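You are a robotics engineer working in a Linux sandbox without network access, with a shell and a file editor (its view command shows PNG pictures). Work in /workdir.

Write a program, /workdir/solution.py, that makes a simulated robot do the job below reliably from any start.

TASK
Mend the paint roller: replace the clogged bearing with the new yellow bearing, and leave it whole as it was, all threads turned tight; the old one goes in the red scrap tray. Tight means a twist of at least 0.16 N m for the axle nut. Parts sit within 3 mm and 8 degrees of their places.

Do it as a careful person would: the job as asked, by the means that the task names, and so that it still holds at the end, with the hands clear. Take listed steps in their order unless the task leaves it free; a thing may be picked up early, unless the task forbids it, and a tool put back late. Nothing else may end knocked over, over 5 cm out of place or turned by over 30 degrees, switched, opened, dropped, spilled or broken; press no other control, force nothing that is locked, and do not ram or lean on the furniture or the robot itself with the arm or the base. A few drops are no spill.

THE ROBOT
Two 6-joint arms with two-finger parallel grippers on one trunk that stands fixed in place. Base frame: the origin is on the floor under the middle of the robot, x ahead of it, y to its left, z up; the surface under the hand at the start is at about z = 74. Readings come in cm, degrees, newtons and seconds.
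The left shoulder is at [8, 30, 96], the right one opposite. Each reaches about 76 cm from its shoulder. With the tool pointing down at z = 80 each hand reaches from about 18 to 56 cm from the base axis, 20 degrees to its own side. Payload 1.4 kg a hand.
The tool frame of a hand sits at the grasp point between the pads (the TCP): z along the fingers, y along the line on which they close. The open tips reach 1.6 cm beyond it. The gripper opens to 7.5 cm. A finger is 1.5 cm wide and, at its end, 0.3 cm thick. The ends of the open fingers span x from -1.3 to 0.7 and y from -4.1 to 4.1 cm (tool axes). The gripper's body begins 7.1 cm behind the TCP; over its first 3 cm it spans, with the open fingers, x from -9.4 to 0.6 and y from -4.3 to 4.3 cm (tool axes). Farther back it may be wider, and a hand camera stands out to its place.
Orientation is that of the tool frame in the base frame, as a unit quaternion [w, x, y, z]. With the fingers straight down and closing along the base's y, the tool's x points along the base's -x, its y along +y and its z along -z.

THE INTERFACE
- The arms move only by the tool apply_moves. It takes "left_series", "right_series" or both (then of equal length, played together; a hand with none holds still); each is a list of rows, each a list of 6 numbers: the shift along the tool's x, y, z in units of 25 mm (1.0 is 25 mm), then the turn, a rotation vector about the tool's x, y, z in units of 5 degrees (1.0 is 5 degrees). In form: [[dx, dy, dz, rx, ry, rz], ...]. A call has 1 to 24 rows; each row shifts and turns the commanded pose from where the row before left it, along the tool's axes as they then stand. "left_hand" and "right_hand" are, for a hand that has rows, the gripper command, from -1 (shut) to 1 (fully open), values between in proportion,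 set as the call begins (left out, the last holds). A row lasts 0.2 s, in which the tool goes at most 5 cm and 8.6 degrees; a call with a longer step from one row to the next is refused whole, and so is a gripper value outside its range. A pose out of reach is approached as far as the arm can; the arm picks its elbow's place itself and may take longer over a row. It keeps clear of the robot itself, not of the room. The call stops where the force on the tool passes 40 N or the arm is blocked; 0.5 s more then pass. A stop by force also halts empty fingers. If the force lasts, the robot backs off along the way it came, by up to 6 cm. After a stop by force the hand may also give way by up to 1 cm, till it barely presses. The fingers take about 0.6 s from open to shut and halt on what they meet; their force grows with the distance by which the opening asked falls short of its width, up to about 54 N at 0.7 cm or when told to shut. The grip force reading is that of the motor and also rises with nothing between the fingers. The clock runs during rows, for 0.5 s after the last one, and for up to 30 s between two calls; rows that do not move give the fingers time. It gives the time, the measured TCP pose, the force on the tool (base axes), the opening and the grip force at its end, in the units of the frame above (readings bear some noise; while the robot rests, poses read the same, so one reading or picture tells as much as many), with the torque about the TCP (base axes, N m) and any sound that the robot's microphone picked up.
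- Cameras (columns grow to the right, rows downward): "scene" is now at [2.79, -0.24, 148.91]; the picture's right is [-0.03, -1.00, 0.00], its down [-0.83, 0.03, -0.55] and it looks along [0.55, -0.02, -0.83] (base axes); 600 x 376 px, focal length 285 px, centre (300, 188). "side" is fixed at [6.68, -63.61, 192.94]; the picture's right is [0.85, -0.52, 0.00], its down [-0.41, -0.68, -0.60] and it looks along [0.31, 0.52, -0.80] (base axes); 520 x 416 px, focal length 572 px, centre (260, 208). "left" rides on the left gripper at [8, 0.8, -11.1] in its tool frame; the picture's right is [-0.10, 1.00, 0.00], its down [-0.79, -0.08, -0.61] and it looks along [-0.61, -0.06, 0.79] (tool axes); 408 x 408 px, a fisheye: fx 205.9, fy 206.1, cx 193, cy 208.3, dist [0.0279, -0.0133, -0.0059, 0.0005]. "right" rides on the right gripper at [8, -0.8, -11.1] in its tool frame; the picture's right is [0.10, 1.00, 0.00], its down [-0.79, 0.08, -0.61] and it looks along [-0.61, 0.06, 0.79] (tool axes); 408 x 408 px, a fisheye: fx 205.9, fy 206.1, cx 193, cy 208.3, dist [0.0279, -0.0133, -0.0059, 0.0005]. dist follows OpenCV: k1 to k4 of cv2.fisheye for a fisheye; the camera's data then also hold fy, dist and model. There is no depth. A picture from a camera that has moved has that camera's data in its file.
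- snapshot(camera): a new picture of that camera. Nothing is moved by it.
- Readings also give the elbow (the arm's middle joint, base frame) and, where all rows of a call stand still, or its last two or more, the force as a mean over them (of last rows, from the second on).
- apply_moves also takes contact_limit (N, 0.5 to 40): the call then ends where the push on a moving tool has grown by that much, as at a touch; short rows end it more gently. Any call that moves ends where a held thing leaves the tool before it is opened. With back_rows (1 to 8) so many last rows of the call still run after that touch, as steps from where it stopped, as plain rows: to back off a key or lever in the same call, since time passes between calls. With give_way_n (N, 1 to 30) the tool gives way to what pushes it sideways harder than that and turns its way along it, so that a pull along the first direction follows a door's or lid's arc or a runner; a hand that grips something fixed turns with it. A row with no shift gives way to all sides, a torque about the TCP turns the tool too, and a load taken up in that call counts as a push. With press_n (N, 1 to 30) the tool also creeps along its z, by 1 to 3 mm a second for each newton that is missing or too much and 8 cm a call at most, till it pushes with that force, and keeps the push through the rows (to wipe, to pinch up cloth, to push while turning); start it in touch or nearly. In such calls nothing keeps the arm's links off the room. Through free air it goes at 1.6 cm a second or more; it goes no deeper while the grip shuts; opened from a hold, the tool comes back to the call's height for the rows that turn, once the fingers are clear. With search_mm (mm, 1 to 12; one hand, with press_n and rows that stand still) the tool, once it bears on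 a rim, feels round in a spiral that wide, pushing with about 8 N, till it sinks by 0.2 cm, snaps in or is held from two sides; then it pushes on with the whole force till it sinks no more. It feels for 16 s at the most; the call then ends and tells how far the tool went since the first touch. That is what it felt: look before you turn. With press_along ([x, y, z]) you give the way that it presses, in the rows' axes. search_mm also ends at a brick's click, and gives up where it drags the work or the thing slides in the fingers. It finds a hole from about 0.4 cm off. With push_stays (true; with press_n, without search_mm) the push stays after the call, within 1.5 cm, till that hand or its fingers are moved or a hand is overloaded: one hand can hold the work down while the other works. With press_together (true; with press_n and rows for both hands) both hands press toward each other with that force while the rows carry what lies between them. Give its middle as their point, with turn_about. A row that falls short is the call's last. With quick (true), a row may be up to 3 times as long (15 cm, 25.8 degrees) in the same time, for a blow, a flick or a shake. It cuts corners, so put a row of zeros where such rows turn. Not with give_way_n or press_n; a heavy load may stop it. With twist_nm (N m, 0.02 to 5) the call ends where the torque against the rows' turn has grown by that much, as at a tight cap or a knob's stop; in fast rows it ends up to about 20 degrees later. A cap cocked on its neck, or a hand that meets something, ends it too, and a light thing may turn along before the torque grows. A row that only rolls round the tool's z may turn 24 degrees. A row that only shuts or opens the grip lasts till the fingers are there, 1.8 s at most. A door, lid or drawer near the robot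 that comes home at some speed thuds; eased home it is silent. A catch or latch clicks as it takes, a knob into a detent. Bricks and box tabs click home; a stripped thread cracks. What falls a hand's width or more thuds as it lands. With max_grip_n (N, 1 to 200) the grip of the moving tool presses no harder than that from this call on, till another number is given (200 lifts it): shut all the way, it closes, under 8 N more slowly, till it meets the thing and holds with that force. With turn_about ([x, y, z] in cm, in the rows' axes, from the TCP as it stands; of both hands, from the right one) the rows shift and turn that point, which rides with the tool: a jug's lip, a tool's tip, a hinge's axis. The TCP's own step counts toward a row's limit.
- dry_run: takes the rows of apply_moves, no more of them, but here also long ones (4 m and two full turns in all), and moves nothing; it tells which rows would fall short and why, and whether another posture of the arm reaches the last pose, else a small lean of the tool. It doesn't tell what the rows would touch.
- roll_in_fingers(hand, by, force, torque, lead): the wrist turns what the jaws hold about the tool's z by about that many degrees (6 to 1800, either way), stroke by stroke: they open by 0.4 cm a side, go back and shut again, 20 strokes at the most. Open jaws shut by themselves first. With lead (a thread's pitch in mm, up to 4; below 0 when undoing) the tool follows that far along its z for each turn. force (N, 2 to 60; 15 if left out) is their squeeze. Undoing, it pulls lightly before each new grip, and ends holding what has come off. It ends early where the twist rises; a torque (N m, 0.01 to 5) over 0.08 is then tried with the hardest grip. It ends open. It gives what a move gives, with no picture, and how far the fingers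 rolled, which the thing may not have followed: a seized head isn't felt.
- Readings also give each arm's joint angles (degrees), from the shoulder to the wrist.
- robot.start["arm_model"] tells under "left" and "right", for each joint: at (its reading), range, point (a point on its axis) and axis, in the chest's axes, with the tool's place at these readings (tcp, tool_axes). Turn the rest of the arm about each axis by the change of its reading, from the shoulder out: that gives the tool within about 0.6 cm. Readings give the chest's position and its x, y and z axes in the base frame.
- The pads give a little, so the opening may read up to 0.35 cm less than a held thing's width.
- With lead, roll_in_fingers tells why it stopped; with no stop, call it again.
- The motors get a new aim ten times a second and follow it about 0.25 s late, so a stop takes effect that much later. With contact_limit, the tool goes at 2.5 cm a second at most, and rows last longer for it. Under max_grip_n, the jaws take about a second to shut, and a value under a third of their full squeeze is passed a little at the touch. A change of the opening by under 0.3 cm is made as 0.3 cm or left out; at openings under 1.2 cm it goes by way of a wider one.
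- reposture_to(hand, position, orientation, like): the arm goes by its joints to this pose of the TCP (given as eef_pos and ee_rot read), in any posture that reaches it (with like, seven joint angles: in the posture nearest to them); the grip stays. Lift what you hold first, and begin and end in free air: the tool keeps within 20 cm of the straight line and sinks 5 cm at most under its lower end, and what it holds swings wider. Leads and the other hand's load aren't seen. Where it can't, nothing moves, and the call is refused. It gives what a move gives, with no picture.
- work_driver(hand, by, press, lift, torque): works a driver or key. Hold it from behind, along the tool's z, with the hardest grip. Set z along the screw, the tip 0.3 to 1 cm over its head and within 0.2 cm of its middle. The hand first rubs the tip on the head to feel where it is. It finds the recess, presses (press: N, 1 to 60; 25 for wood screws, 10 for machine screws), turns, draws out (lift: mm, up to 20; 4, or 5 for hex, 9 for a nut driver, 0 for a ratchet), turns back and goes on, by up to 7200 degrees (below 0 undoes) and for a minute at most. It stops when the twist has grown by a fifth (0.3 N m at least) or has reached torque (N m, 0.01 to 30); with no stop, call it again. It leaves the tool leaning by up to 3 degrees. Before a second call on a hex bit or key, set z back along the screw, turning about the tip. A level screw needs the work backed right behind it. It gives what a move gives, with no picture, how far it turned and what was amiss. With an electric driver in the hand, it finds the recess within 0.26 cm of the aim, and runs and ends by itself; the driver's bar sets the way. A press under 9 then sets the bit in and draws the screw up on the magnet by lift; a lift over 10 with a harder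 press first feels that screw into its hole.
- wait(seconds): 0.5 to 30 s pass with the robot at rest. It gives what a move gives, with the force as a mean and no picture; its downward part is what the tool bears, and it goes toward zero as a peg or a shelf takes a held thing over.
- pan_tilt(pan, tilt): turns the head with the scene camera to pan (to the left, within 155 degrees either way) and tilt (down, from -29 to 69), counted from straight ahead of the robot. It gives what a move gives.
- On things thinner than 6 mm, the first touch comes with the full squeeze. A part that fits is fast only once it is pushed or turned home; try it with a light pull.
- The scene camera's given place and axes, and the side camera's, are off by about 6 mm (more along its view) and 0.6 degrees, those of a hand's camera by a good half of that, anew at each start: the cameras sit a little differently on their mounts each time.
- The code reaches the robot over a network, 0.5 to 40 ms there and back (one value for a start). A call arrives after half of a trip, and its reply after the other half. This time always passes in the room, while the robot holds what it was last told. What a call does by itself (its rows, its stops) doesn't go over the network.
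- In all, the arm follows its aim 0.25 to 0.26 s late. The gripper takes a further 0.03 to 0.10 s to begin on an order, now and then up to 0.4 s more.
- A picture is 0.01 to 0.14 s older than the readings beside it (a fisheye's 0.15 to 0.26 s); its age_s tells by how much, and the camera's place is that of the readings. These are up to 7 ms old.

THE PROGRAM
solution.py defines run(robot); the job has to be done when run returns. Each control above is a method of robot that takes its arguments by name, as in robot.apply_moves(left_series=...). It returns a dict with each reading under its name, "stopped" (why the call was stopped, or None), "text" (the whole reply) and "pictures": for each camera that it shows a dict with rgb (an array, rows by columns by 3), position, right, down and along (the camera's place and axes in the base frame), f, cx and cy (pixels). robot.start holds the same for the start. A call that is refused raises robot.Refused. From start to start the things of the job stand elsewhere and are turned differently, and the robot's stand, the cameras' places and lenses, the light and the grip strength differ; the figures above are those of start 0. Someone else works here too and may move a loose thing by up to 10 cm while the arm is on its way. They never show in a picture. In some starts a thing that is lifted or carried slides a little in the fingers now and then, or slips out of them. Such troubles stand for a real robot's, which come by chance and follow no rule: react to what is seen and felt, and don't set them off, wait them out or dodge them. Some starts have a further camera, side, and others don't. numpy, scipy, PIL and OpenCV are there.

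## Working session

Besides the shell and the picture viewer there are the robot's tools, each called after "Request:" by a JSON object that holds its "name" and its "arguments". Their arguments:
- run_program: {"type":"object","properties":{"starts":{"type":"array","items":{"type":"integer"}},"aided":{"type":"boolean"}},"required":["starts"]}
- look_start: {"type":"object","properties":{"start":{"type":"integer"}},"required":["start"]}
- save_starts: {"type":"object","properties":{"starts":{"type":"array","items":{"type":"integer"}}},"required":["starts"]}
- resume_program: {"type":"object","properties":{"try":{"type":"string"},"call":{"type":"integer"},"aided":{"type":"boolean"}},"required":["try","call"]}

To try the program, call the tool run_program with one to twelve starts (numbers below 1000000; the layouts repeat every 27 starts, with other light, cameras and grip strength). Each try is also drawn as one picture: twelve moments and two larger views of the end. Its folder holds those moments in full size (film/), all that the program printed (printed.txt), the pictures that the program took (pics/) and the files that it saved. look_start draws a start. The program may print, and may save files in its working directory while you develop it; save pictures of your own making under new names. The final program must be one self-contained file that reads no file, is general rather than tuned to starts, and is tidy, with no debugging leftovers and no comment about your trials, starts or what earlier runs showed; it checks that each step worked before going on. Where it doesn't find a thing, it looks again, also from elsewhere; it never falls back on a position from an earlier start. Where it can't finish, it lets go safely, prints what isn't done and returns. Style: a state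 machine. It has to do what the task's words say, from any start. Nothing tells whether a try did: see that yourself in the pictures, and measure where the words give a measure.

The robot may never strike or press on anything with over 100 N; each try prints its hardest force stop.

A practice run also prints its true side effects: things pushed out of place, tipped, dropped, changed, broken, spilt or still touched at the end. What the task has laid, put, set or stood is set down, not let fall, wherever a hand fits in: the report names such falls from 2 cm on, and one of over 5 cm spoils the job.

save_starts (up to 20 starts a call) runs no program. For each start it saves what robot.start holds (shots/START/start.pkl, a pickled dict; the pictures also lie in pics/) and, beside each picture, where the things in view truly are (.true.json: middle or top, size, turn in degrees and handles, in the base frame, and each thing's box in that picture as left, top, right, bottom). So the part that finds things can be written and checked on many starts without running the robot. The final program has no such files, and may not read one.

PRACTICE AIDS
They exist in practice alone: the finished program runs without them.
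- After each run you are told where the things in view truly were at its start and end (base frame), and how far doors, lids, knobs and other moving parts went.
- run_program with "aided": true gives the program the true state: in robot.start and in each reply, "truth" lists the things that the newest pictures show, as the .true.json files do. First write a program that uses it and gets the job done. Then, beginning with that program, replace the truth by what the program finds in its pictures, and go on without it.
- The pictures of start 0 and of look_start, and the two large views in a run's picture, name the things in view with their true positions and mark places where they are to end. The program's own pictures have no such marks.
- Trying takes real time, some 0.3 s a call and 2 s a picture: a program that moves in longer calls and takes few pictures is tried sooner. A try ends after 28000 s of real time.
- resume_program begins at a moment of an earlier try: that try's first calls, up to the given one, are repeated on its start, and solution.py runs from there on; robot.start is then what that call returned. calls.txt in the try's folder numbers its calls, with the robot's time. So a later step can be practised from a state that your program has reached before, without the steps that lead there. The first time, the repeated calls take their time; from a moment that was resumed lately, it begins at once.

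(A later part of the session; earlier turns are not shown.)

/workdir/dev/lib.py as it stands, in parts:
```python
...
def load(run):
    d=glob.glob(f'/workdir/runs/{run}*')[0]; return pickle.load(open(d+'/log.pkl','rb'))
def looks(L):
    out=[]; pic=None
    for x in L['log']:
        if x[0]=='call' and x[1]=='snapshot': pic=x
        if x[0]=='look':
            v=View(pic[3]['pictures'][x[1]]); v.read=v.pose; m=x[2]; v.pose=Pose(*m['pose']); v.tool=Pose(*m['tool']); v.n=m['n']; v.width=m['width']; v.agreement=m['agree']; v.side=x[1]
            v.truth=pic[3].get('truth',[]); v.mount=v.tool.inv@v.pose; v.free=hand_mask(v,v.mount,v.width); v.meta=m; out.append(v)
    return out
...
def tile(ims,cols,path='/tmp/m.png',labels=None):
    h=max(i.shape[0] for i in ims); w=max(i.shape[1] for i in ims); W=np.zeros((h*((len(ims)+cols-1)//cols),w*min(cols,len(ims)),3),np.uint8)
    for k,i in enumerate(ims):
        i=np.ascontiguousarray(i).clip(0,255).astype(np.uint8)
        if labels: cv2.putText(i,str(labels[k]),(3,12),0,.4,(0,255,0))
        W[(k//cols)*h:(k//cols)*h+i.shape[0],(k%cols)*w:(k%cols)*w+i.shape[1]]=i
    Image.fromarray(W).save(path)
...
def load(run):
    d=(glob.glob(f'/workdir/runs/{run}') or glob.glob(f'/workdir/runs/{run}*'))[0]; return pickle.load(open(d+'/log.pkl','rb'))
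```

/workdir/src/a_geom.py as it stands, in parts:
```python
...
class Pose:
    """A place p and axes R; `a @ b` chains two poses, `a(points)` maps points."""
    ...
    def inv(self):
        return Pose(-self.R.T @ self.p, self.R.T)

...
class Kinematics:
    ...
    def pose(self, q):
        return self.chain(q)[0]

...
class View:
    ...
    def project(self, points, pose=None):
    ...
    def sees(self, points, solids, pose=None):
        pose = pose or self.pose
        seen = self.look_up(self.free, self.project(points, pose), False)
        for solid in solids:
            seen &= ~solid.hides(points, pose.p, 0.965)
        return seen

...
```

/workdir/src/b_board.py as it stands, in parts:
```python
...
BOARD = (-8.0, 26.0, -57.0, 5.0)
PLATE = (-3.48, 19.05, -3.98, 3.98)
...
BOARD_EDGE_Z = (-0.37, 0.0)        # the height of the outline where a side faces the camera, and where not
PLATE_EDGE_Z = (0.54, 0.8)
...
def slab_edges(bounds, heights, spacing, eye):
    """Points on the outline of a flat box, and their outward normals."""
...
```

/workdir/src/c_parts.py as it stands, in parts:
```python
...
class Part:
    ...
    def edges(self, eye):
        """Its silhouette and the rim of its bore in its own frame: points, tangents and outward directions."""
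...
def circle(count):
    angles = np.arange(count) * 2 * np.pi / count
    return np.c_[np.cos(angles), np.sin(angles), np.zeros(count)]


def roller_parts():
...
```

```bash
cd /workdir; grep  "##\|after\|Error\|Trouble\|STOP\|SOUND" runs/025_start1/out.txt | cut -c1-170 | head -90
```

```text
[257] ## around core [0.1 0.  8.5] t1 foot 3.5 | sleeve [0.  0.  8.4] t0 foot 3.5
[259]     after shut_on tcp [ 0.09  2.03 14.21] lag [-0.1 -0.   0.1 -0.1 -0.1  0.1] F [-3.9, 0.9, -1.0] T [-0.02, -0.07, -0.02] w 1.33 14.9
[262] ## held core [0.2 0.1 8.6] t3 foot 3.4 | sleeve [ 0.1 -0.1  8.6] t3 foot 3.4
[263]     after carry part [-0.23 -0.04  6.28] lag [ 0.1 -1.2 -0.3  0.1  0.3 -0. ] F [6.5, -0.3, -1.3] T [0.0, 0.08, -0.04] w 1.29 15.5
[266] ## lifted core [-0.2  0.2 11.3] t2 foot 6.2 | sleeve [-0.2  0.1 11.3] t2 foot 6.2
[267]     after carry part [-0.13  0.05 16.36] lag [ 0.2  0.4 -0.6  0.4  0.2  0.3] F [4.5, 0.1, 1.5] T [-0.01, 0.03, -0.09] w 1.29 15.0
[270] ## off core [ 0.   0.1 21.4] t1 foot 16.3 | sleeve [ 0.   0.  21.4] t1 foot 16.4
[275]     after carry part [ -4.19 -30.76   0.2 ] lag [ 0.3  0.4 -0.3 -0.2  0.3  0.3] F [8.3, -9.3, 3.9] T [0.05, 0.14, 0.0] w 1.29 20.0
[280]     after carry part [ -3.97 -30.79   0.16] lag [-0.1 -0.9  1.5 -1.9 -0.4 -0.3] F [3.7, -3.8, 1.9] T [0.12, 0.1, 0.02] w 1.29 19.7
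[287] ## down core [ -3.9 -30.8   5. ] t0 foot 0.0 | sleeve [ -4.  -30.9   4.9] t0 foot 0.0
[287] ##    yaw [('orange roller ', -122.0), ('short roller s', -121.0)]
[304]     after shut_on tcp [ -3.35 -28.96  10.69] lag [ 0.   0.   0.2 -0.3  0.1  0. ] F [0.1, 0.8, -0.6] T [-0.01, 0.02, 0.0] w 1.33 17.1
[307]     after carry part [ -4.15 -30.72   2.13] lag [ 0.4 -0.1 -1.5  1.1  0.6  0.2] F [-7.0, 7.8, -4.8] T [-0.13, -0.04, 0.02] w 1.33 16.6
[310] ## picked core [ -3.9 -30.6   7.2] t1 foot 2.2 | sleeve [ -4.  -30.7   7.2] t1 foot 2.2
[318]     after carry part [-0.3  -0.01  5.64] lag [ 0.1  0.6 -0.  -0.6  0.3  0.1] F [-0.2, 0.3, 1.0] T [-0.01, 0.08, -0.03] w 1.33 16.8
[321] ## above hub core [-0.2  0.2 10.6] t1 foot 5.6 | sleeve [-0.2  0.  10.6] t1 foot 5.6
[322]     after carry part [-0.22  0.07  4.88] lag [ 0.3  0.3  0.3 -1.   0.3  0. ] F [1.0, 0.3, 1.2] T [-0.01, 0.09, -0.03] w 1.33 18.1
[346]     after tap part [-0.25 -0.03  4.14] lag [ 0.1  0.7 -0.   0.4  0.1  0.2] F [-2.1, 0.3, 0.3] T [0.02, -0.07, 0.01] w 1.33 17.4
[349]     after carry part [-0.07 -0.17  3.89] lag [ 0.3 -0.3  0.7 -0.9  0.8  0.4] F [1.4, -0.3, 1.3] T [-0.04, 0.09, -0.02] w 1.33 17.6
[356]     after carry part [ 0.02 -0.07  3.4 ] lag [ 0.3  0.9  0.6 -0.9  0.5 -0.5] F [0.1, 0.9, 2.4] T [-0.12, 0.12, 0.0] w 1.33 17.1
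[359] ## seated core [0.1 0.1 8.5] t0 foot 3.5 | sleeve [0.  0.  8.5] t0 foot 3.5
[364] ## released core [0.  0.1 8.5] t0 foot 3.5 | sleeve [ 0.  -0.1  8.4] t0 foot 3.5
[364] ##    yaw [('orange roller ', -100.0), ('short roller s', -100.0)]
[385] ## around core [0.1 0.1 8.5] t0 foot 3.5 | sleeve [0.1 0.  8.5] t0 foot 3.5
[387]     after shut_on tcp [ 0.19  2.06 14.21] lag [-0.  -0.2 -0.  -0.  -0.1  0. ] F [0.1, 0.9, -0.1] T [-0.03, -0.03, -0.02] w 1.33 20.0
[390] ## held core [0.2 0.1 8.6] t3 foot 3.4 | sleeve [ 0.2 -0.1  8.5] t3 foot 3.4
[391]     after carry part [-0.39  0.02  6.01] lag [ 0.3 -1.2 -1.   0.6  0.4  0.2] F [0.6, 0.1, -2.6] T [-0.04, -0.06, -0.03] w 1.33 20.3
[394] ## lifted core [-0.3  0.1 11. ] t2 foot 5.9 | sleeve [-0.3  0.  11. ] t2 foot 5.9
[395]     after carry part [-0.13 -0.04 16.46] lag [ 0.3  0.6 -1.   0.7  0.5  0.3] F [-5.4, 1.5, -4.6] T [-0.03, -0.1, -0.04] w 1.33 18.9
[398] ## off core [ 0.   0.1 21.6] t2 foot 16.5 | sleeve [ 0.  -0.1 21.6] t2 foot 16.6
[403]     after carry part [ -4.28 -30.93   0.24] lag [ 0.1  0.3 -0.  -0.5 -0.1  0.4] F [-5.5, 6.0, -1.7] T [0.05, -0.03, -0.02] w 1.33 19.4
[411]     after carry part [ -4.11 -30.75   0.01] lag [-0.2  1.   0.3 -1.3 -0.4 -0.2] F [-3.1, 2.6, 1.5] T [0.03, 0.05, 0.0] w 1.29 19.4
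[418] ## down core [ -4.1 -30.7   5. ] t0 foot 0.0 | sleeve [ -4.2 -30.8   4.9] t0 foot 0.0
[418] ##    yaw [('orange roller ', -124.0), ('short roller s', -124.0)]
[433]     after shut_on tcp [ -3.44 -28.83  10.59] lag [ 0.  -0.1  0.1  0.  -0.   0.1] F [0.4, 0.5, 0.0] T [-0.05, -0.02, -0.01] w 1.36 17.3
[436]     after carry part [ -4.21 -30.66   2.54] lag [ 0.4 -1.3  0.3 -0.3  0.6  0.3] F [0.1, 1.0, -2.4] T [-0.07, -0.02, -0.01] w 1.36 16.4
[439] ## picked core [ -4.1 -30.5   7.5] t1 foot 2.5 | sleeve [ -4.1 -30.6   7.5] t1 foot 2.5
[447]     after carry part [-0.07 -0.06  5.77] lag [-0.1  0.6  0.1 -0.5  0.3  0.2] F [0.0, 0.7, 1.5] T [0.05, 0.07, -0.05] w 1.36 16.8
[450] ## above hub core [ 0.   0.1 10.8] t1 foot 5.8 | sleeve [ 0.   0.  10.8] t1 foot 5.8
[451]     after carry part [-0.11 -0.06  4.98] lag [ 0.2  0.5  0.3 -1.   0.3  0. ] F [0.6, -0.2, 2.1] T [0.0, 0.06, -0.06] w 1.36 16.6
[469]     after tap part [-0.27 -0.16  3.96] lag [-0.   0.5 -0.2  0.1  0.1  0.1] F [-5.7, 1.7, -1.0] T [0.03, -0.02, 0.0] w 1.36 16.6
[472]     after carry part [-0.15 -0.15  3.76] lag [ 0.   0.4  0.4 -0.9  0.4 -0.4] F [-1.5, 0.2, 1.1] T [0.04, 0.1, 0.01] w 1.36 16.6
[482]     after carry part [-0.09 -0.09  3.4 ] lag [ 0.2  1.   0.3 -1.   0.5 -0.3] F [1.1, 1.1, 3.4] T [-0.08, 0.17, -0.03] w 1.36 16.8
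[485] ## seated core [0.  0.1 8.5] t0 foot 3.5 | sleeve [-0.1 -0.1  8.5] t0 foot 3.5
[490] ## released core [0.  0.1 8.5] t0 foot 3.5 | sleeve [-0.1 -0.1  8.4] t0 foot 3.5
[490] ##    yaw [('orange roller ', -102.0), ('short roller s', -102.0)]
[512] ## around core [0.1 0.1 8.5] t1 foot 3.5 | sleeve [ 0.  -0.1  8.5] t1 foot 3.4
[514]     after shut_on tcp [ 0.5   2.03 14.82] lag [ 0.1  0.1  0.2  0.4 -0.1  0.1] F [-0.1, -0.2, 0.4] T [-0.04, -0.07, -0.03] w 1.16 18.9
[517] ## held core [0.3 0.  8.5] t4 foot 3.4 | sleeve [ 0.3 -0.2  8.5] t4 foot 3.3
[518]     after carry part [-0.24  0.03  6.26] lag [ 0.2 -1.  -0.8  0.5  0.3  0.1] F [0.3, 0.0, -2.2] T [-0.03, -0.09, -0.04] w 1.16 19.0
[521] ## lifted core [ 0.   0.1 11.2] t3 foot 6.1 | sleeve [-0.1 -0.1 11.2] t3 foot 6.1
[522]     after carry part [-0.17  0.04 16.49] lag [ 0.2  0.6 -1.1  0.7  0.3  0.2] F [-3.9, 1.2, -3.0] T [-0.04, -0.06, -0.01] w 1.16 18.3
[525] ## off core [ 0.   0.  21.6] t2 foot 16.5 | sleeve [ 0.  -0.2 21.6] t2 foot 16.5
[530]     after carry part [ -4.32 -30.78   0.46] lag [ 0.1  0.5  0.1 -1.1 -0.7  0.1] F [0.6, -0.6, 0.2] T [0.06, 0.01, -0.03] w 1.12 17.4
[531]     after carry part [ -3.5  -31.18   0.18] lag [-0.1  0.8  0.7 -0.5 -0.6 -0.3] F [2.5, -1.6, 2.6] T [0.09, 0.08, 0.03] w 1.12 17.1
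[538] ## down core [ -4.5 -31.    5. ] t0 foot 0.0 | sleeve [ -4.6 -31.1   4.9] t0 foot 0.0
[538] ##    yaw [('orange roller ', -128.0), ('short roller s', -128.0)]
[561]     after shut_on tcp [ -3.42 -29.46  11.32] lag [ 0.   0.   0.2  0.5 -0.1  0.2] F [2.5, -2.5, 0.6] T [-0.06, -0.04, -0.01] w 1.19 17.9
[577]     after shut_on tcp [ -3.2  -29.79  10.54] lag [ 0.2 -0.  -0.3 -0.  -0.2  0. ] F [0.4, -0.6, -0.1] T [0.05, -0.04, 0.02] w 1.36 17.0
[580]     after carry part [ -4.08 -31.53   2.09] lag [ 0.4 -0.9 -1.4  1.   0.5  0.2] F [1.4, 0.2, -2.9] T [-0.1, -0.03, -0.04] w 1.36 17.2
[583] ## picked core [ -4.1 -31.4   7.1] t1 foot 2.0 | sleeve [ -4.1 -31.6   7.1] t1 foot 2.0
[592]     after carry part [-0.1   0.02  5.81] lag [ 0.1  0.6 -0.4 -0.4 -0.3  0.1] F [-0.8, 0.3, -0.1] T [0.08, 0.05, 0.0] w 1.36 15.9
[595] ## above hub core [-0.1  0.1 10.8] t1 foot 5.8 | sleeve [-0.1  0.  10.8] t1 foot 5.8
[596]     after carry part [ 0.08 -0.05  5.19] lag [ 0.2  0.1  0.7 -1.2  0.4  0.2] F [-0.6, 0.3, 1.4] T [-0.02, 0.06, -0.06] w 1.36 16.5
[639]     after tap part [-0.1  -0.11  4.28] lag [ 0.1  0.8 -0.1  0.2  0.1  0.3] F [-2.8, 0.1, 0.6] T [0.03, 0.02, 0.01] w 1.33 15.7
[642]     after carry part [-0.05 -0.09  3.76] lag [ 0.3 -1.3  0.2 -0.7  0.6  0.2] F [4.3, -0.4, -0.8] T [-0.01, 0.06, -0.01] w 1.33 16.5
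[647]     after carry part [0.09 0.02 3.5 ] lag [ 0.4 -0.4  0.8 -1.3  0.5 -0.1] F [3.7, 0.0, 2.1] T [-0.08, 0.18, -0.04] w 1.33 16.0
[650] ## seated core [0.1 0.2 8.5] t0 foot 3.5 | sleeve [0.1 0.  8.5] t1 foot 3.6
[655] ## released core [0.1 0.1 8.5] t0 foot 3.5 | sleeve [0.  0.  8.4] t0 foot 3.5
[655] ##    yaw [('orange roller ', -81.0), ('short roller s', -83.0)]
[677] ## around core [0.1 0.1 8.5] t0 foot 3.5 | sleeve [0.  0.  8.5] t0 foot 3.5
    r=f(self,*a,**k); show(self if isinstance(self,Arm) else self.hand,'    after '+name); return r
    raise Trouble(f"the fingers missed the {part.name}")
<run_path>.Trouble: the fingers missed the sleeve
```

```bash
cd /workdir && awk -F'[][]' '($2>=243 && $2<=290) || ($2>=490 && $2<=522) || $2>=655' runs/025_start1/out.txt | grep -v "^ \|Traceback" | cut -c1-180; cat > /tmp/a.py <<'EOF'
exec(open('/workdir/dev/lib.py').read())
L=load('025_start1'); C=[x for x in L['log'] if x[0]=='call']
ims=[];lab=[]
for n in (257,262,266,512,517,677):
    x=C[n-243]
    if x[1]=='snapshot':
        im=list(x[3]['pictures'].values())[0]['rgb']; ims.append(cv2.resize(im[60:270,90:300],None,fx=2.5,fy=2.5,interpolation=cv2.INTER_CUBIC)); lab.append(n)
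tile(ims,3,labels=lab)
EOF
python3 /tmp/a.py
```

```text
[244] approach sleeve
[245]  travel [ 0.17  2.   18.49]
[248]      fit sleeve [-0.04  0.06  3.46] tilt 0.2 moved [-0.04  0.06 -0.04] agree 0.97 col 1.00 | err [-0.05  0.06  0.01] tilt 0 foot 3.5
[252]      fit sleeve [-0.04  0.06  3.48] tilt 0.3 moved [-0.   -0.   -0.02] agree 0.98 col 1.00 | err [-0.06  0.06  0.03] tilt 0 foot 3.5
[256]       settle 3 calls [ 0.   -0.04 -0.22] -> [ 0.04  0.   -0.07] 0.6 deg
[257] ## around core [0.1 0.  8.5] t1 foot 3.5 | sleeve [0.  0.  8.4] t0 foot 3.5
[259]     after shut_on tcp [ 0.09  2.03 14.21] lag [-0.1 -0.   0.1 -0.1 -0.1  0.1] F [-3.9, 0.9, -1.0] T [-0.02, -0.07, -0.02] w 1.33 14.9
[261]      fit sleeve [ 0.08 -0.25  3.51] tilt 2.0 moved [ 0.12 -0.3   0.01] agree 0.76 col 0.95 | err [ 0.05  0.01 -0.15] tilt 3 foot 3.4
[262] ## held core [0.2 0.1 8.6] t3 foot 3.4 | sleeve [ 0.1 -0.1  8.6] t3 foot 3.4
[263]     after carry part [-0.23 -0.04  6.28] lag [ 0.1 -1.2 -0.3  0.1  0.3 -0. ] F [6.5, -0.3, -1.3] T [0.0, 0.08, -0.04] w 1.29 15.5
[265]      fit sleeve [-0.37  0.06  6.26] tilt 1.4 moved [-0.1  -0.09  0.03] agree 0.57 col 0.95 | err [-0.06  0.01 -0.09] tilt 2 foot 6.2
[265]      fit sleeve [-0.37 -0.02  6.3 ] tilt 1.7 moved [-0.1  -0.17  0.07] agree 0.82 col 0.96 | err [-0.07 -0.01 -0.05] tilt 2 foot 6.2
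[266] ## lifted core [-0.2  0.2 11.3] t2 foot 6.2 | sleeve [-0.2  0.1 11.3] t2 foot 6.2
[267]     after carry part [-0.13  0.05 16.36] lag [ 0.2  0.4 -0.6  0.4  0.2  0.3] F [4.5, 0.1, 1.5] T [-0.01, 0.03, -0.09] w 1.29 15.0
[269]      fit sleeve [-0.18  0.02 16.44] tilt 0.8 moved [ 0.   -0.12  0.03] agree 0.71 col 0.94 | err [-0.12  0.05 -0.01] tilt 1 foot 16.4
[270] ## off core [ 0.   0.1 21.4] t1 foot 16.3 | sleeve [ 0.   0.  21.4] t1 foot 16.4
[270] set_down [ -4. -31.   0.]
[270]  travel [ -2.89 -29.28  13.19]
[274]      fit sleeve [ -4.38 -30.34   1.12] tilt 1.3 moved [-0.02 -0.15  0.01] agree 0.89 col 0.95 | err [0.01 0.18 0.07] tilt 2 foot 1.0
[274]      fit sleeve [ -4.38 -30.4    1.11] tilt 1.2 moved [-0.03 -0.21  0.01] agree 0.95 col 0.95 | err [0.01 0.16 0.06] tilt 2 foot 1.0
[275]     after carry part [ -4.19 -30.76   0.2 ] lag [ 0.3  0.4 -0.3 -0.2  0.3  0.3] F [8.3, -9.3, 3.9] T [0.05, 0.14, 0.0] w 1.29 20.0
[279]       settle 4 calls [ 0.19 -0.24  0.4 ] -> [ 0.24 -0.15  0.25] 0.8 deg
[280]     after carry part [ -3.97 -30.79   0.16] lag [-0.1 -0.9  1.5 -1.9 -0.4 -0.3] F [3.7, -3.8, 1.9] T [0.12, 0.1, 0.02] w 1.29 19.7
[282]      fit sleeve [ -3.98 -30.84   0.12] tilt 0.5 moved [-0.02 -0.11  0.03] agree 0.89 col 0.95 | err [ 0.06  0.08 -0.03] tilt 1 foot 0.1
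[282]  let_go [ -3.98 -30.84   0.  ]
[286]      fit sleeve [ -4.01 -30.86  -0.01] tilt 0.3 moved [-0.03 -0.03 -0.01] agree 0.97 col 0.99 | err [-0.01  0.06  0.04] tilt 0 foot 0.0
[287] ## down core [ -3.9 -30.8   5. ] t0 foot 0.0 | sleeve [ -4.  -30.9   4.9] t0 foot 0.0
[287] ##    yaw [('orange roller ', -122.0), ('short roller s', -121.0)]
[287] approach sleeve None
[288]  travel [ -3.32 -28.98  13.14]
[490] ## released core [0.  0.1 8.5] t0 foot 3.5 | sleeve [-0.1 -0.1  8.4] t0 foot 3.5
[490] ##    yaw [('orange roller ', -102.0), ('short roller s', -102.0)]
[490] approach sleeve
[491]  travel [ 0.05  1.95 18.49]
[494]      fit sleeve [-0.13 -0.03  3.46] tilt 0.2 moved [-0.02  0.02 -0.04] agree 0.99 col 1.00 | err [-0.05  0.08  0.01] tilt 0 foot 3.5
[498]      fit sleeve [-0.14 -0.04  3.46] tilt 0.3 moved [-0.01 -0.01 -0.04] agree 0.96 col 1.00 | err [-0.06  0.08  0.01] tilt 0 foot 3.5
[511]       settle 12 calls [-0.33 -0.07 -0.68] -> [-0.49  0.05 -0.67] 2.1 deg
[512] ## around core [0.1 0.1 8.5] t1 foot 3.5 | sleeve [ 0.  -0.1  8.5] t1 foot 3.4
[514]     after shut_on tcp [ 0.5   2.03 14.82] lag [ 0.1  0.1  0.2  0.4 -0.1  0.1] F [-0.1, -0.2, 0.4] T [-0.04, -0.07, -0.03] w 1.16 18.9
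[516]      fit sleeve [ 0.06 -0.25  3.54] tilt 1.7 moved [ 0.2  -0.21  0.04] agree 0.70 col 0.99 | err [-0.16  0.08 -0.01] tilt 4 foot 3.3
[517] ## held core [0.3 0.  8.5] t4 foot 3.4 | sleeve [ 0.3 -0.2  8.5] t4 foot 3.3
[518]     after carry part [-0.24  0.03  6.26] lag [ 0.2 -1.  -0.8  0.5  0.3  0.1] F [0.3, 0.0, -2.2] T [-0.03, -0.09, -0.04] w 1.16 19.0
[520]      fit sleeve [-0.35 -0.01  6.25] tilt 2.3 moved [-0.1  -0.12  0.04] agree 0.67 col 0.99 | err [-0.06  0.12 -0.01] tilt 3 foot 6.1
[520]      fit sleeve [-0.41 -0.06  6.27] tilt 2.7 moved [-0.15 -0.17  0.07] agree 0.83 col 1.00 | err [-0.09  0.11  0.02] tilt 3 foot 6.1
[521] ## lifted core [ 0.   0.1 11.2] t3 foot 6.1 | sleeve [-0.1 -0.1 11.2] t3 foot 6.1
[522]     after carry part [-0.17  0.04 16.49] lag [ 0.2  0.6 -1.1  0.7  0.3  0.2] F [-3.9, 1.2, -3.0] T [-0.04, -0.06, -0.01] w 1.16 18.3
[655] ## released core [0.1 0.1 8.5] t0 foot 3.5 | sleeve [0.  0.  8.4] t0 foot 3.5
[655] ##    yaw [('orange roller ', -81.0), ('short roller s', -83.0)]
[655] approach sleeve
[656]  travel [ 0.15  2.03 18.49]
[659]      fit sleeve [-0.04  0.04  3.48] tilt 0.2 moved [-0.02  0.01 -0.02] agree 1.00 col 1.00 | err [-0.05  0.05  0.03] tilt 0 foot 3.5
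[663]      fit sleeve [-0.05  0.03  3.45] tilt 0.3 moved [-0.01 -0.01 -0.05] agree 0.98 col 1.00 | err [-0.06  0.05  0.  ] tilt 0 foot 3.5
[676]       settle 12 calls [-0.42  0.04 -0.58] -> [-0.32  0.02 -0.63] 2.0 deg
[677] ## around core [0.1 0.1 8.5] t0 foot 3.5 | sleeve [0.  0.  8.5] t0 foot 3.5
```

View /tmp/m.png

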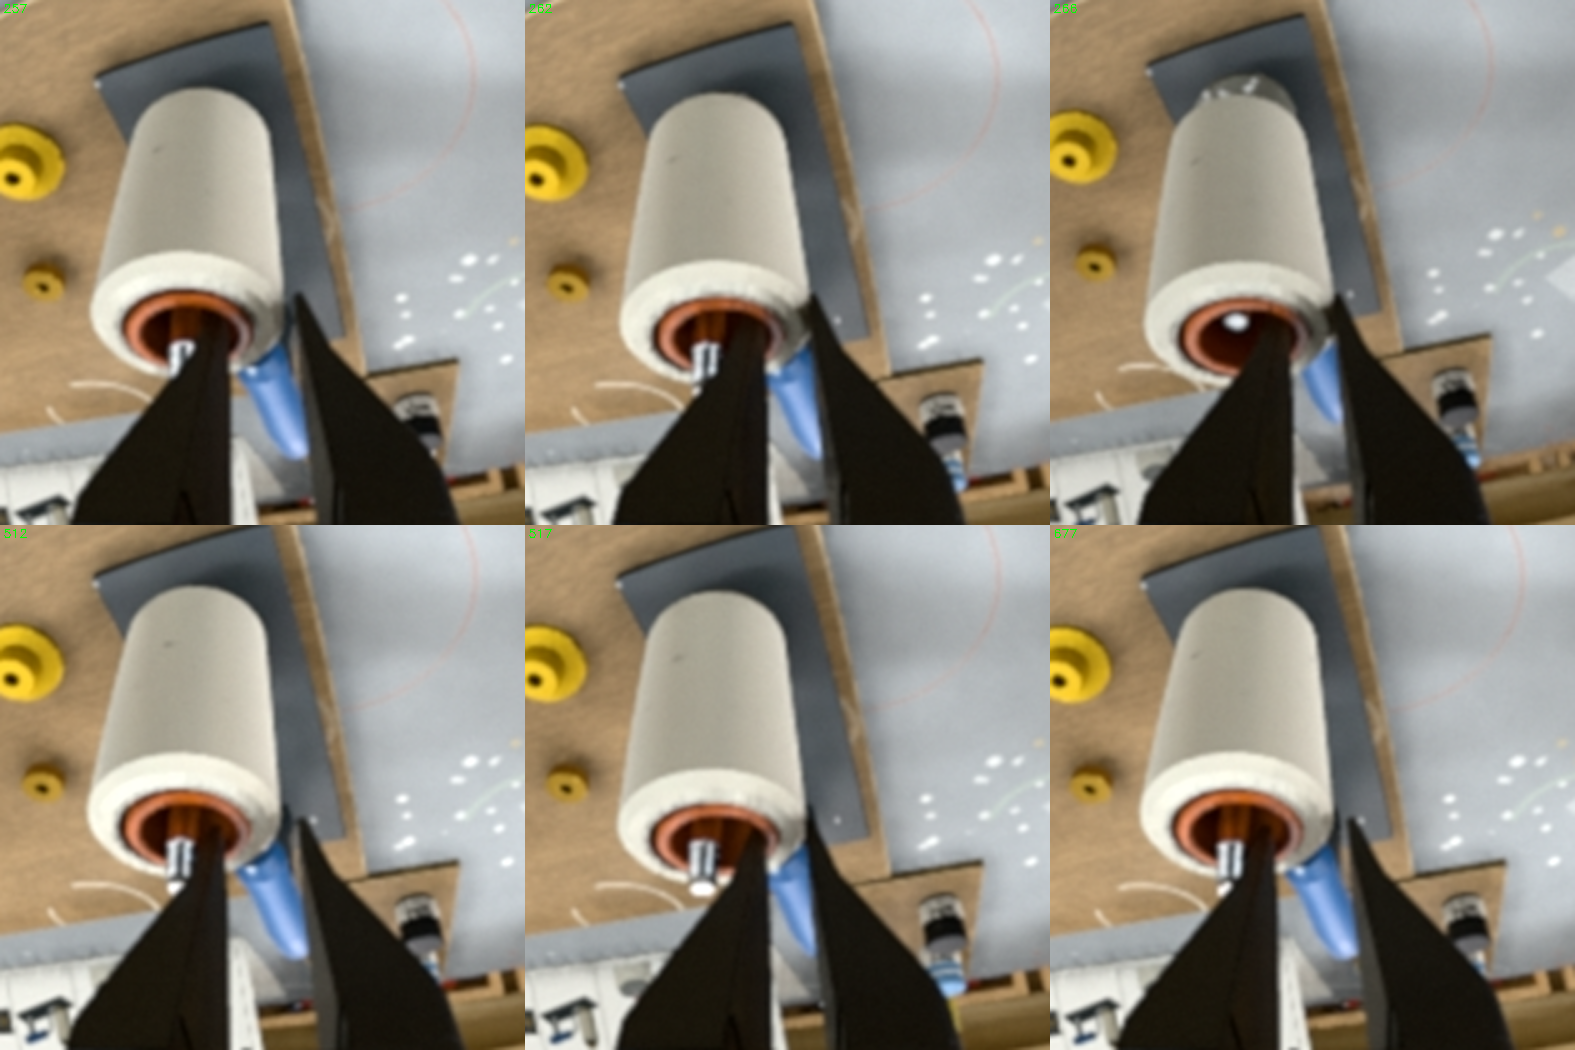

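```bash
cd /workdir && for s in 7 15; do n=$(grep -n "sleeve is not where" runs/023_start$s/out.txt | head -1 | cut -d: -f1); sed -n "$((n-5)),$((n+22))p" runs/023_start$s/out.txt | cut -c1-175; echo; done
```

```text
[523]  fetch sleeve left (30,)
[523]   park
[523]   approach sleeve 30
[524]    travel [ -4.42 -31.64  12.92]
[528]      fit sleeve [ -4.11 -31.81  -0.02] tilt 0.1 moved [-0.06  0.2  -0.02] agree 0.14 col 0.18 | err [-4.81 -2.91 -0.17] tilt 2 foot 0.0
[528] Trouble: the sleeve is not where it was.
[529]    TRUE clogged bearing [-3.9 -8.2  0.8] tilt 0 foot 0.0 | believed [-3.9  -8.07  0.  ]
[529]    TRUE new bearing [-0.1  0.   3.8] tilt 0 foot 3.0 | believed [-0.08 -0.06  3.  ]
[529]    TRUE sleeve [  0.2 -28.6   5.1] tilt 5 foot 0.0 | believed [ -4.05 -32.01   0.  ]
[529]    TRUE end bearing [  1.  -19.    0.5] tilt 0 foot 0.0 | believed [  0.93 -18.81   0.  ]
[529]    TRUE nut [ -3.1 -13.    0.7] tilt 0 foot 0.0 | believed [ -3.11 -12.92   0.  ]
[529] recover
[531]  park
[531]  travel [-9.49 -8.08 21.25]
[535]      fit clogged bearing [-3.95 -8.14 -0.  ] tilt 0.0 moved [-0.06 -0.08 -0.  ] agree 0.84 col 1.00 | err [-0.05  0.06  0.05] tilt 0 foot 0.0
[535]      fit sleeve [ -3.06 -31.7    0.  ] tilt 0.1 moved [0.99 0.31 0.  ] agree 0.20 col 0.35 | err [-3.56 -2.81  0.05] tilt 0 foot 0.0
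[535]      fit end bearing [  0.89 -18.93  -0.  ] tilt 0.1 moved [-0.05 -0.12 -0.  ] agree 1.00 col 0.96 | err [-0.11  0.07  0.05] tilt 0 foot 0.0
[535]      fit nut [ -3.17 -12.94  -0.01] tilt 0.0 moved [-0.05 -0.01 -0.01] agree 0.88 col 1.00 | err [-0.07  0.06  0.04] tilt 0 foot 0.0
[535] search
[535]  park
[535]  travel [-9.49 -8.08 21.25]
[538]      fit sleeve [  0.53 -29.05  -0.01] tilt 0.2 moved [ 0.53  0.45 -0.01] agree 0.95 col 0.97 | err [ 0.03 -0.14  0.04] tilt 0 foot 0.0
[538]      fit sleeve [ 25.85 -39.76  -0.91] tilt 0.0 moved [-0.15  0.24 -0.01] agree 0.33 col 0.52 | err [ 25.35 -10.86  -0.86] tilt 0 foot 0.0
[538]      fit sleeve [ 5.08 -1.19 -0.01] tilt 0.5 moved [-0.92  1.81 -0.01] agree 0.53 col 0.69 | err [ 4.58 27.76  0.04] tilt 0 foot 0.0
[538]      fit sleeve [-11.37 -19.86  -0.9 ] tilt 0.1 moved [ 0.63  0.14 -0.  ] agree 0.13 col 0.40 | err [-11.89   9.03  -0.85] tilt 0 foot 0.0
[538] put_on
[538]  fetch sleeve left (30,)
[538]   park

[537]  fetch sleeve left (30,)
[537]   park
[537]   approach sleeve 30
[538]    travel [ -4.48 -30.51  12.92]
[542]      fit sleeve [ -4.23 -31.01  -0.01] tilt 0.2 moved [-0.1  -0.1  -0.01] agree 0.13 col 0.34 | err [-3.05  6.89  0.04] tilt 0 foot 0.0
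[542] Trouble: the sleeve is not where it was.
[543]    TRUE clogged bearing [-3.8 -9.1  0.8] tilt 0 foot 0.0 | believed [-3.86 -8.95  0.  ]
[543]    TRUE new bearing [0.1 0.  3.8] tilt 0 foot 3.0 | believed [-0.08  0.09  3.  ]
[543]    TRUE sleeve [ -1.2 -37.9   4.9] tilt 0 foot 0.0 | believed [ -4.13 -30.91   0.  ]
[543]    TRUE end bearing [  4.9 -20.    0.5] tilt 0 foot 0.0 | believed [  4.85 -19.91   0.  ]
[543]    TRUE nut [  3.9 -12.9   0.7] tilt 0 foot 0.0 | believed [  3.78 -12.83   0.  ]
[543] recover
[545]  park
[545]  travel [-5.06 -9.31 21.25]
[548]      fit clogged bearing [-3.87 -9.03 -0.01] tilt 0.0 moved [-0.01 -0.08 -0.01] agree 0.75 col 1.00 | err [-0.07  0.07  0.04] tilt 0 foot 0.0
[548]      fit sleeve [ -4.03 -31.45  -0.  ] tilt 0.2 moved [ 0.1  -0.54 -0.  ] agree 0.26 col 0.45 | err [-2.85  6.44  0.05] tilt 0 foot 0.0
[548]      fit end bearing [  4.85 -19.94  -0.  ] tilt 0.1 moved [ 0.01 -0.03 -0.  ] agree 1.00 col 1.00 | err [-0.05  0.06  0.05] tilt 0 foot 0.0
[548]      fit nut [  3.82 -12.83  -0.01] tilt 0.0 moved [ 0.04  0.   -0.01] agree 0.92 col 1.00 | err [-0.08  0.07  0.04] tilt 0 foot 0.0
[548] search
[548]  park
[548]  travel [-5.06 -9.31 21.25]
[551]      fit sleeve [ -1.16 -38.05  -0.04] tilt 0.3 moved [-0.66  0.95 -0.04] agree 0.84 col 0.84 | err [ 0.03 -0.13  0.01] tilt 0 foot 0.0
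[551]      fit sleeve [ -1.19 -37.98  -0.01] tilt 0.2 moved [ 0.81 -1.98 -0.01] agree 0.83 col 0.83 | err [ 0.   -0.07  0.04] tilt 0 foot 0.0
[551]      fit sleeve [-10.91  -2.34  -0.9 ] tilt 0.7 moved [ 0.09 -0.34  0.  ] agree 0.31 col 0.70 | err [-9.76 35.54 -0.85] tilt 0 foot 0.0
[551]      fit sleeve [-10.22 -36.15  -0.89] tilt 0.1 moved [ 1.28 -1.15  0.01] agree 0.17 col 0.57 | err [-9.03  1.74 -0.84] tilt 0 foot 0.0
[551] put_on
[551]  fetch sleeve left (30,)
[551]   park
```

```bash
cd /workdir && for s in 3 7 14 9 13; do echo "== $s"; grep -n "fingers missed" runs/023_start$s/out.txt | cut -d: -f1 | head -2 | while read n; do sed -n "$((n-5)),$((n))p" runs/023_start$s/out.txt | cut -c1-165; done; done
```

```text
== 3
[1375]    low board agreement 0.49
[1375]      fit clogged bearing [ 3.75 -6.74 -0.02] tilt 0.1 moved [ 0.08  0.13 -0.02] agree 0.73 col 0.91 | err [-0.25  1.56  0.03] tilt 0 foot 0.0
[1379]    low board agreement 0.38
[1379]      fit clogged bearing [ 3.74 -6.79 -0.03] tilt 0.1 moved [-0.01 -0.05 -0.03] agree 0.64 col 0.90 | err [-0.26  1.51  0.02] tilt 0 foot 0.0
[1392]       settle 12 calls [-0.42 -0.92 -1.94] -> [-0.16  0.18 -0.08] 1.4 deg
[1395] Trouble: the fingers missed the clogged bearing.
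[1425]    low board agreement 0.49
[1425]      fit clogged bearing [ 3.68 -6.89 -0.03] tilt 0.1 moved [ 0.17 -0.01 -0.03] agree 0.64 col 0.89 | err [-0.21  1.41  0.02] tilt 0 foot 0.0
[1429]    low board agreement 0.46
[1429]      fit clogged bearing [ 3.67 -6.93 -0.03] tilt 0.2 moved [-0.02 -0.04 -0.03] agree 0.60 col 0.89 | err [-0.23  1.37  0.02] tilt 0 foot 0.0
[1442]       settle 12 calls [-0.34 -0.74 -1.63] -> [-0.04  0.05 -0.07] 2.4 deg
[1445] Trouble: the fingers missed the clogged bearing.
== 7
[1092]    low board agreement 0.49
[1092]      fit clogged bearing [-4.2  -7.27 -0.02] tilt 0.2 moved [-0.24  0.87 -0.02] agree 0.57 col 0.95 | err [-0.4   0.83  0.03] tilt 0 foot 0.0
[1096]    low board agreement 0.48
[1096]      fit clogged bearing [-4.08 -7.17 -0.03] tilt 0.2 moved [ 0.12  0.1  -0.03] agree 0.59 col 0.65 | err [-0.28  0.93  0.02] tilt 0 foot 0.0
[1101]       settle 4 calls [-0.11 -0.   -0.44] -> [0.03 0.02 0.15] 0.8 deg
[1104] Trouble: the fingers missed the clogged bearing.
== 14
[990]    low board agreement 0.58
[990]      fit clogged bearing [-3.7  -7.69 -0.04] tilt 0.2 moved [ 0.22  0.2  -0.04] agree 0.75 col 0.67 | err [0.2  0.31 0.01] tilt 0 foot 0.0
[994]    low board agreement 0.51
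[994]      fit clogged bearing [-3.66 -7.62 -0.03] tilt 0.2 moved [ 0.04  0.07 -0.03] agree 0.75 col 0.48 | err [0.24 0.38 0.02] tilt 0 foot 0.0
[997]       settle 2 calls [ 0.28  0.02 -0.03] -> [0.07 0.01 0.05] 0.9 deg
[1000] Trouble: the fingers missed the clogged bearing.
[1021]    travel [-4.53 -8.62  4.67]
[1026]      fit clogged bearing [-3.91 -7.91 -0.03] tilt 0.2 moved [ 0.21  0.25 -0.03] agree 0.75 col 0.68 | err [0.19 0.29 0.02] tilt 0 foot 0.0
[1030]    low board agreement 0.45
[1030]      fit clogged bearing [-3.74 -7.92 -0.03] tilt 0.2 moved [ 0.17 -0.01 -0.03] agree 0.73 col 0.46 | err [0.36 0.28 0.02] tilt 0 foot 0.0
[1043]       settle 12 calls [0.33 0.18 0.02] -> [0.32 0.21 0.38] 1.7 deg
[1046] Trouble: the fingers missed the clogged bearing.
== 9
[519]    low board agreement 0.54
[519]      fit end bearing [ 10.77 -14.15   0.03] tilt 0.1 moved [ 0.02 -0.1   0.03] agree 0.95 col 0.90 | err [-0.03  0.15  0.08] tilt 0 foot 0.0
[523]    low board agreement 0.58
[523]      fit end bearing [ 10.8  -14.11   0.02] tilt 0.2 moved [0.03 0.03 0.02] agree 1.00 col 0.87 | err [0.01 0.19 0.07] tilt 0 foot 0.0
[525]       settle 1 calls [-0.05 -0.   -0.17] -> [ 0.07  0.   -0.05] 0.2 deg
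[528] Trouble: the fingers missed the end bearing.
== 13
[207]  approach end bearing None
[208]   travel [ 0.03 -0.27 18.39]
[211]      fit end bearing [ 0.03 -0.03 12.91] tilt 0.0 moved [-0.05  0.1   0.01] agree 0.76 col 0.93 | err [ 0.08 -0.05  0.06] tilt 0 foot 12.9
[215]      fit end bearing [ 0.03 -0.1  12.93] tilt 0.1 moved [ 0.   -0.08  0.03] agree 0.79 col 0.93 | err [ 0.08 -0.13  0.08] tilt 0 foot 12.9
[217]       settle 1 calls [0.03 0.01 0.2 ] -> [-0.04 -0.1   0.04] 0.1 deg
[220] Trouble: the fingers missed the end bearing.
```

```bash
cd /workdir && cat >> dev/lib.py <<'EOF'
def overlay(v,scale=1.3,parts=True):
    im=cv2.resize(v.rgb.clip(0,255).astype(np.uint8),None,fx=scale,fy=scale,interpolation=cv2.INTER_CUBIC)
    def dots(P,c):
        P=P[v.sees(P,[])]
        for x,y in (v.project(P)+.5)*scale-.5: cv2.circle(im,(int(round(x)),int(round(y))),0 if scale<1.6 else 1,c,-1)
    dots(slab_edges(BOARD,BOARD_EDGE_Z,.7,v.pose.p)[0],(255,0,255)); dots(slab_edges(PLATE,PLATE_EDGE_Z,.4,v.pose.p)[0],(0,255,255))
    if parts:
        for p in roller_parts():
            if p.name in v.meta['parts']:
                g=Pose(*v.meta['parts'][p.name]); dots(g(p.edges(g.inv(v.pose.p))[0][::2]),(0,255,0))
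    return im
EOF
cat > /tmp/a.py <<'EOF'
exec(open('/workdir/dev/lib.py').read())
ims=[];lab=[]
for r,ns in (('023_start3',(1375,1379)),('023_start7',(1092,)),('023_start14',(990,994)),('023_start11',(361,))):
    V={v.n:v for v in looks(load(r))}
    for n in ns: ims.append(overlay(V[n])); lab.append(f'{r} {n} {V[n].agreement:.2f}')
tile(ims,3,labels=lab)
EOF
python3 /tmp/a.py
```

```text
(no output)
```

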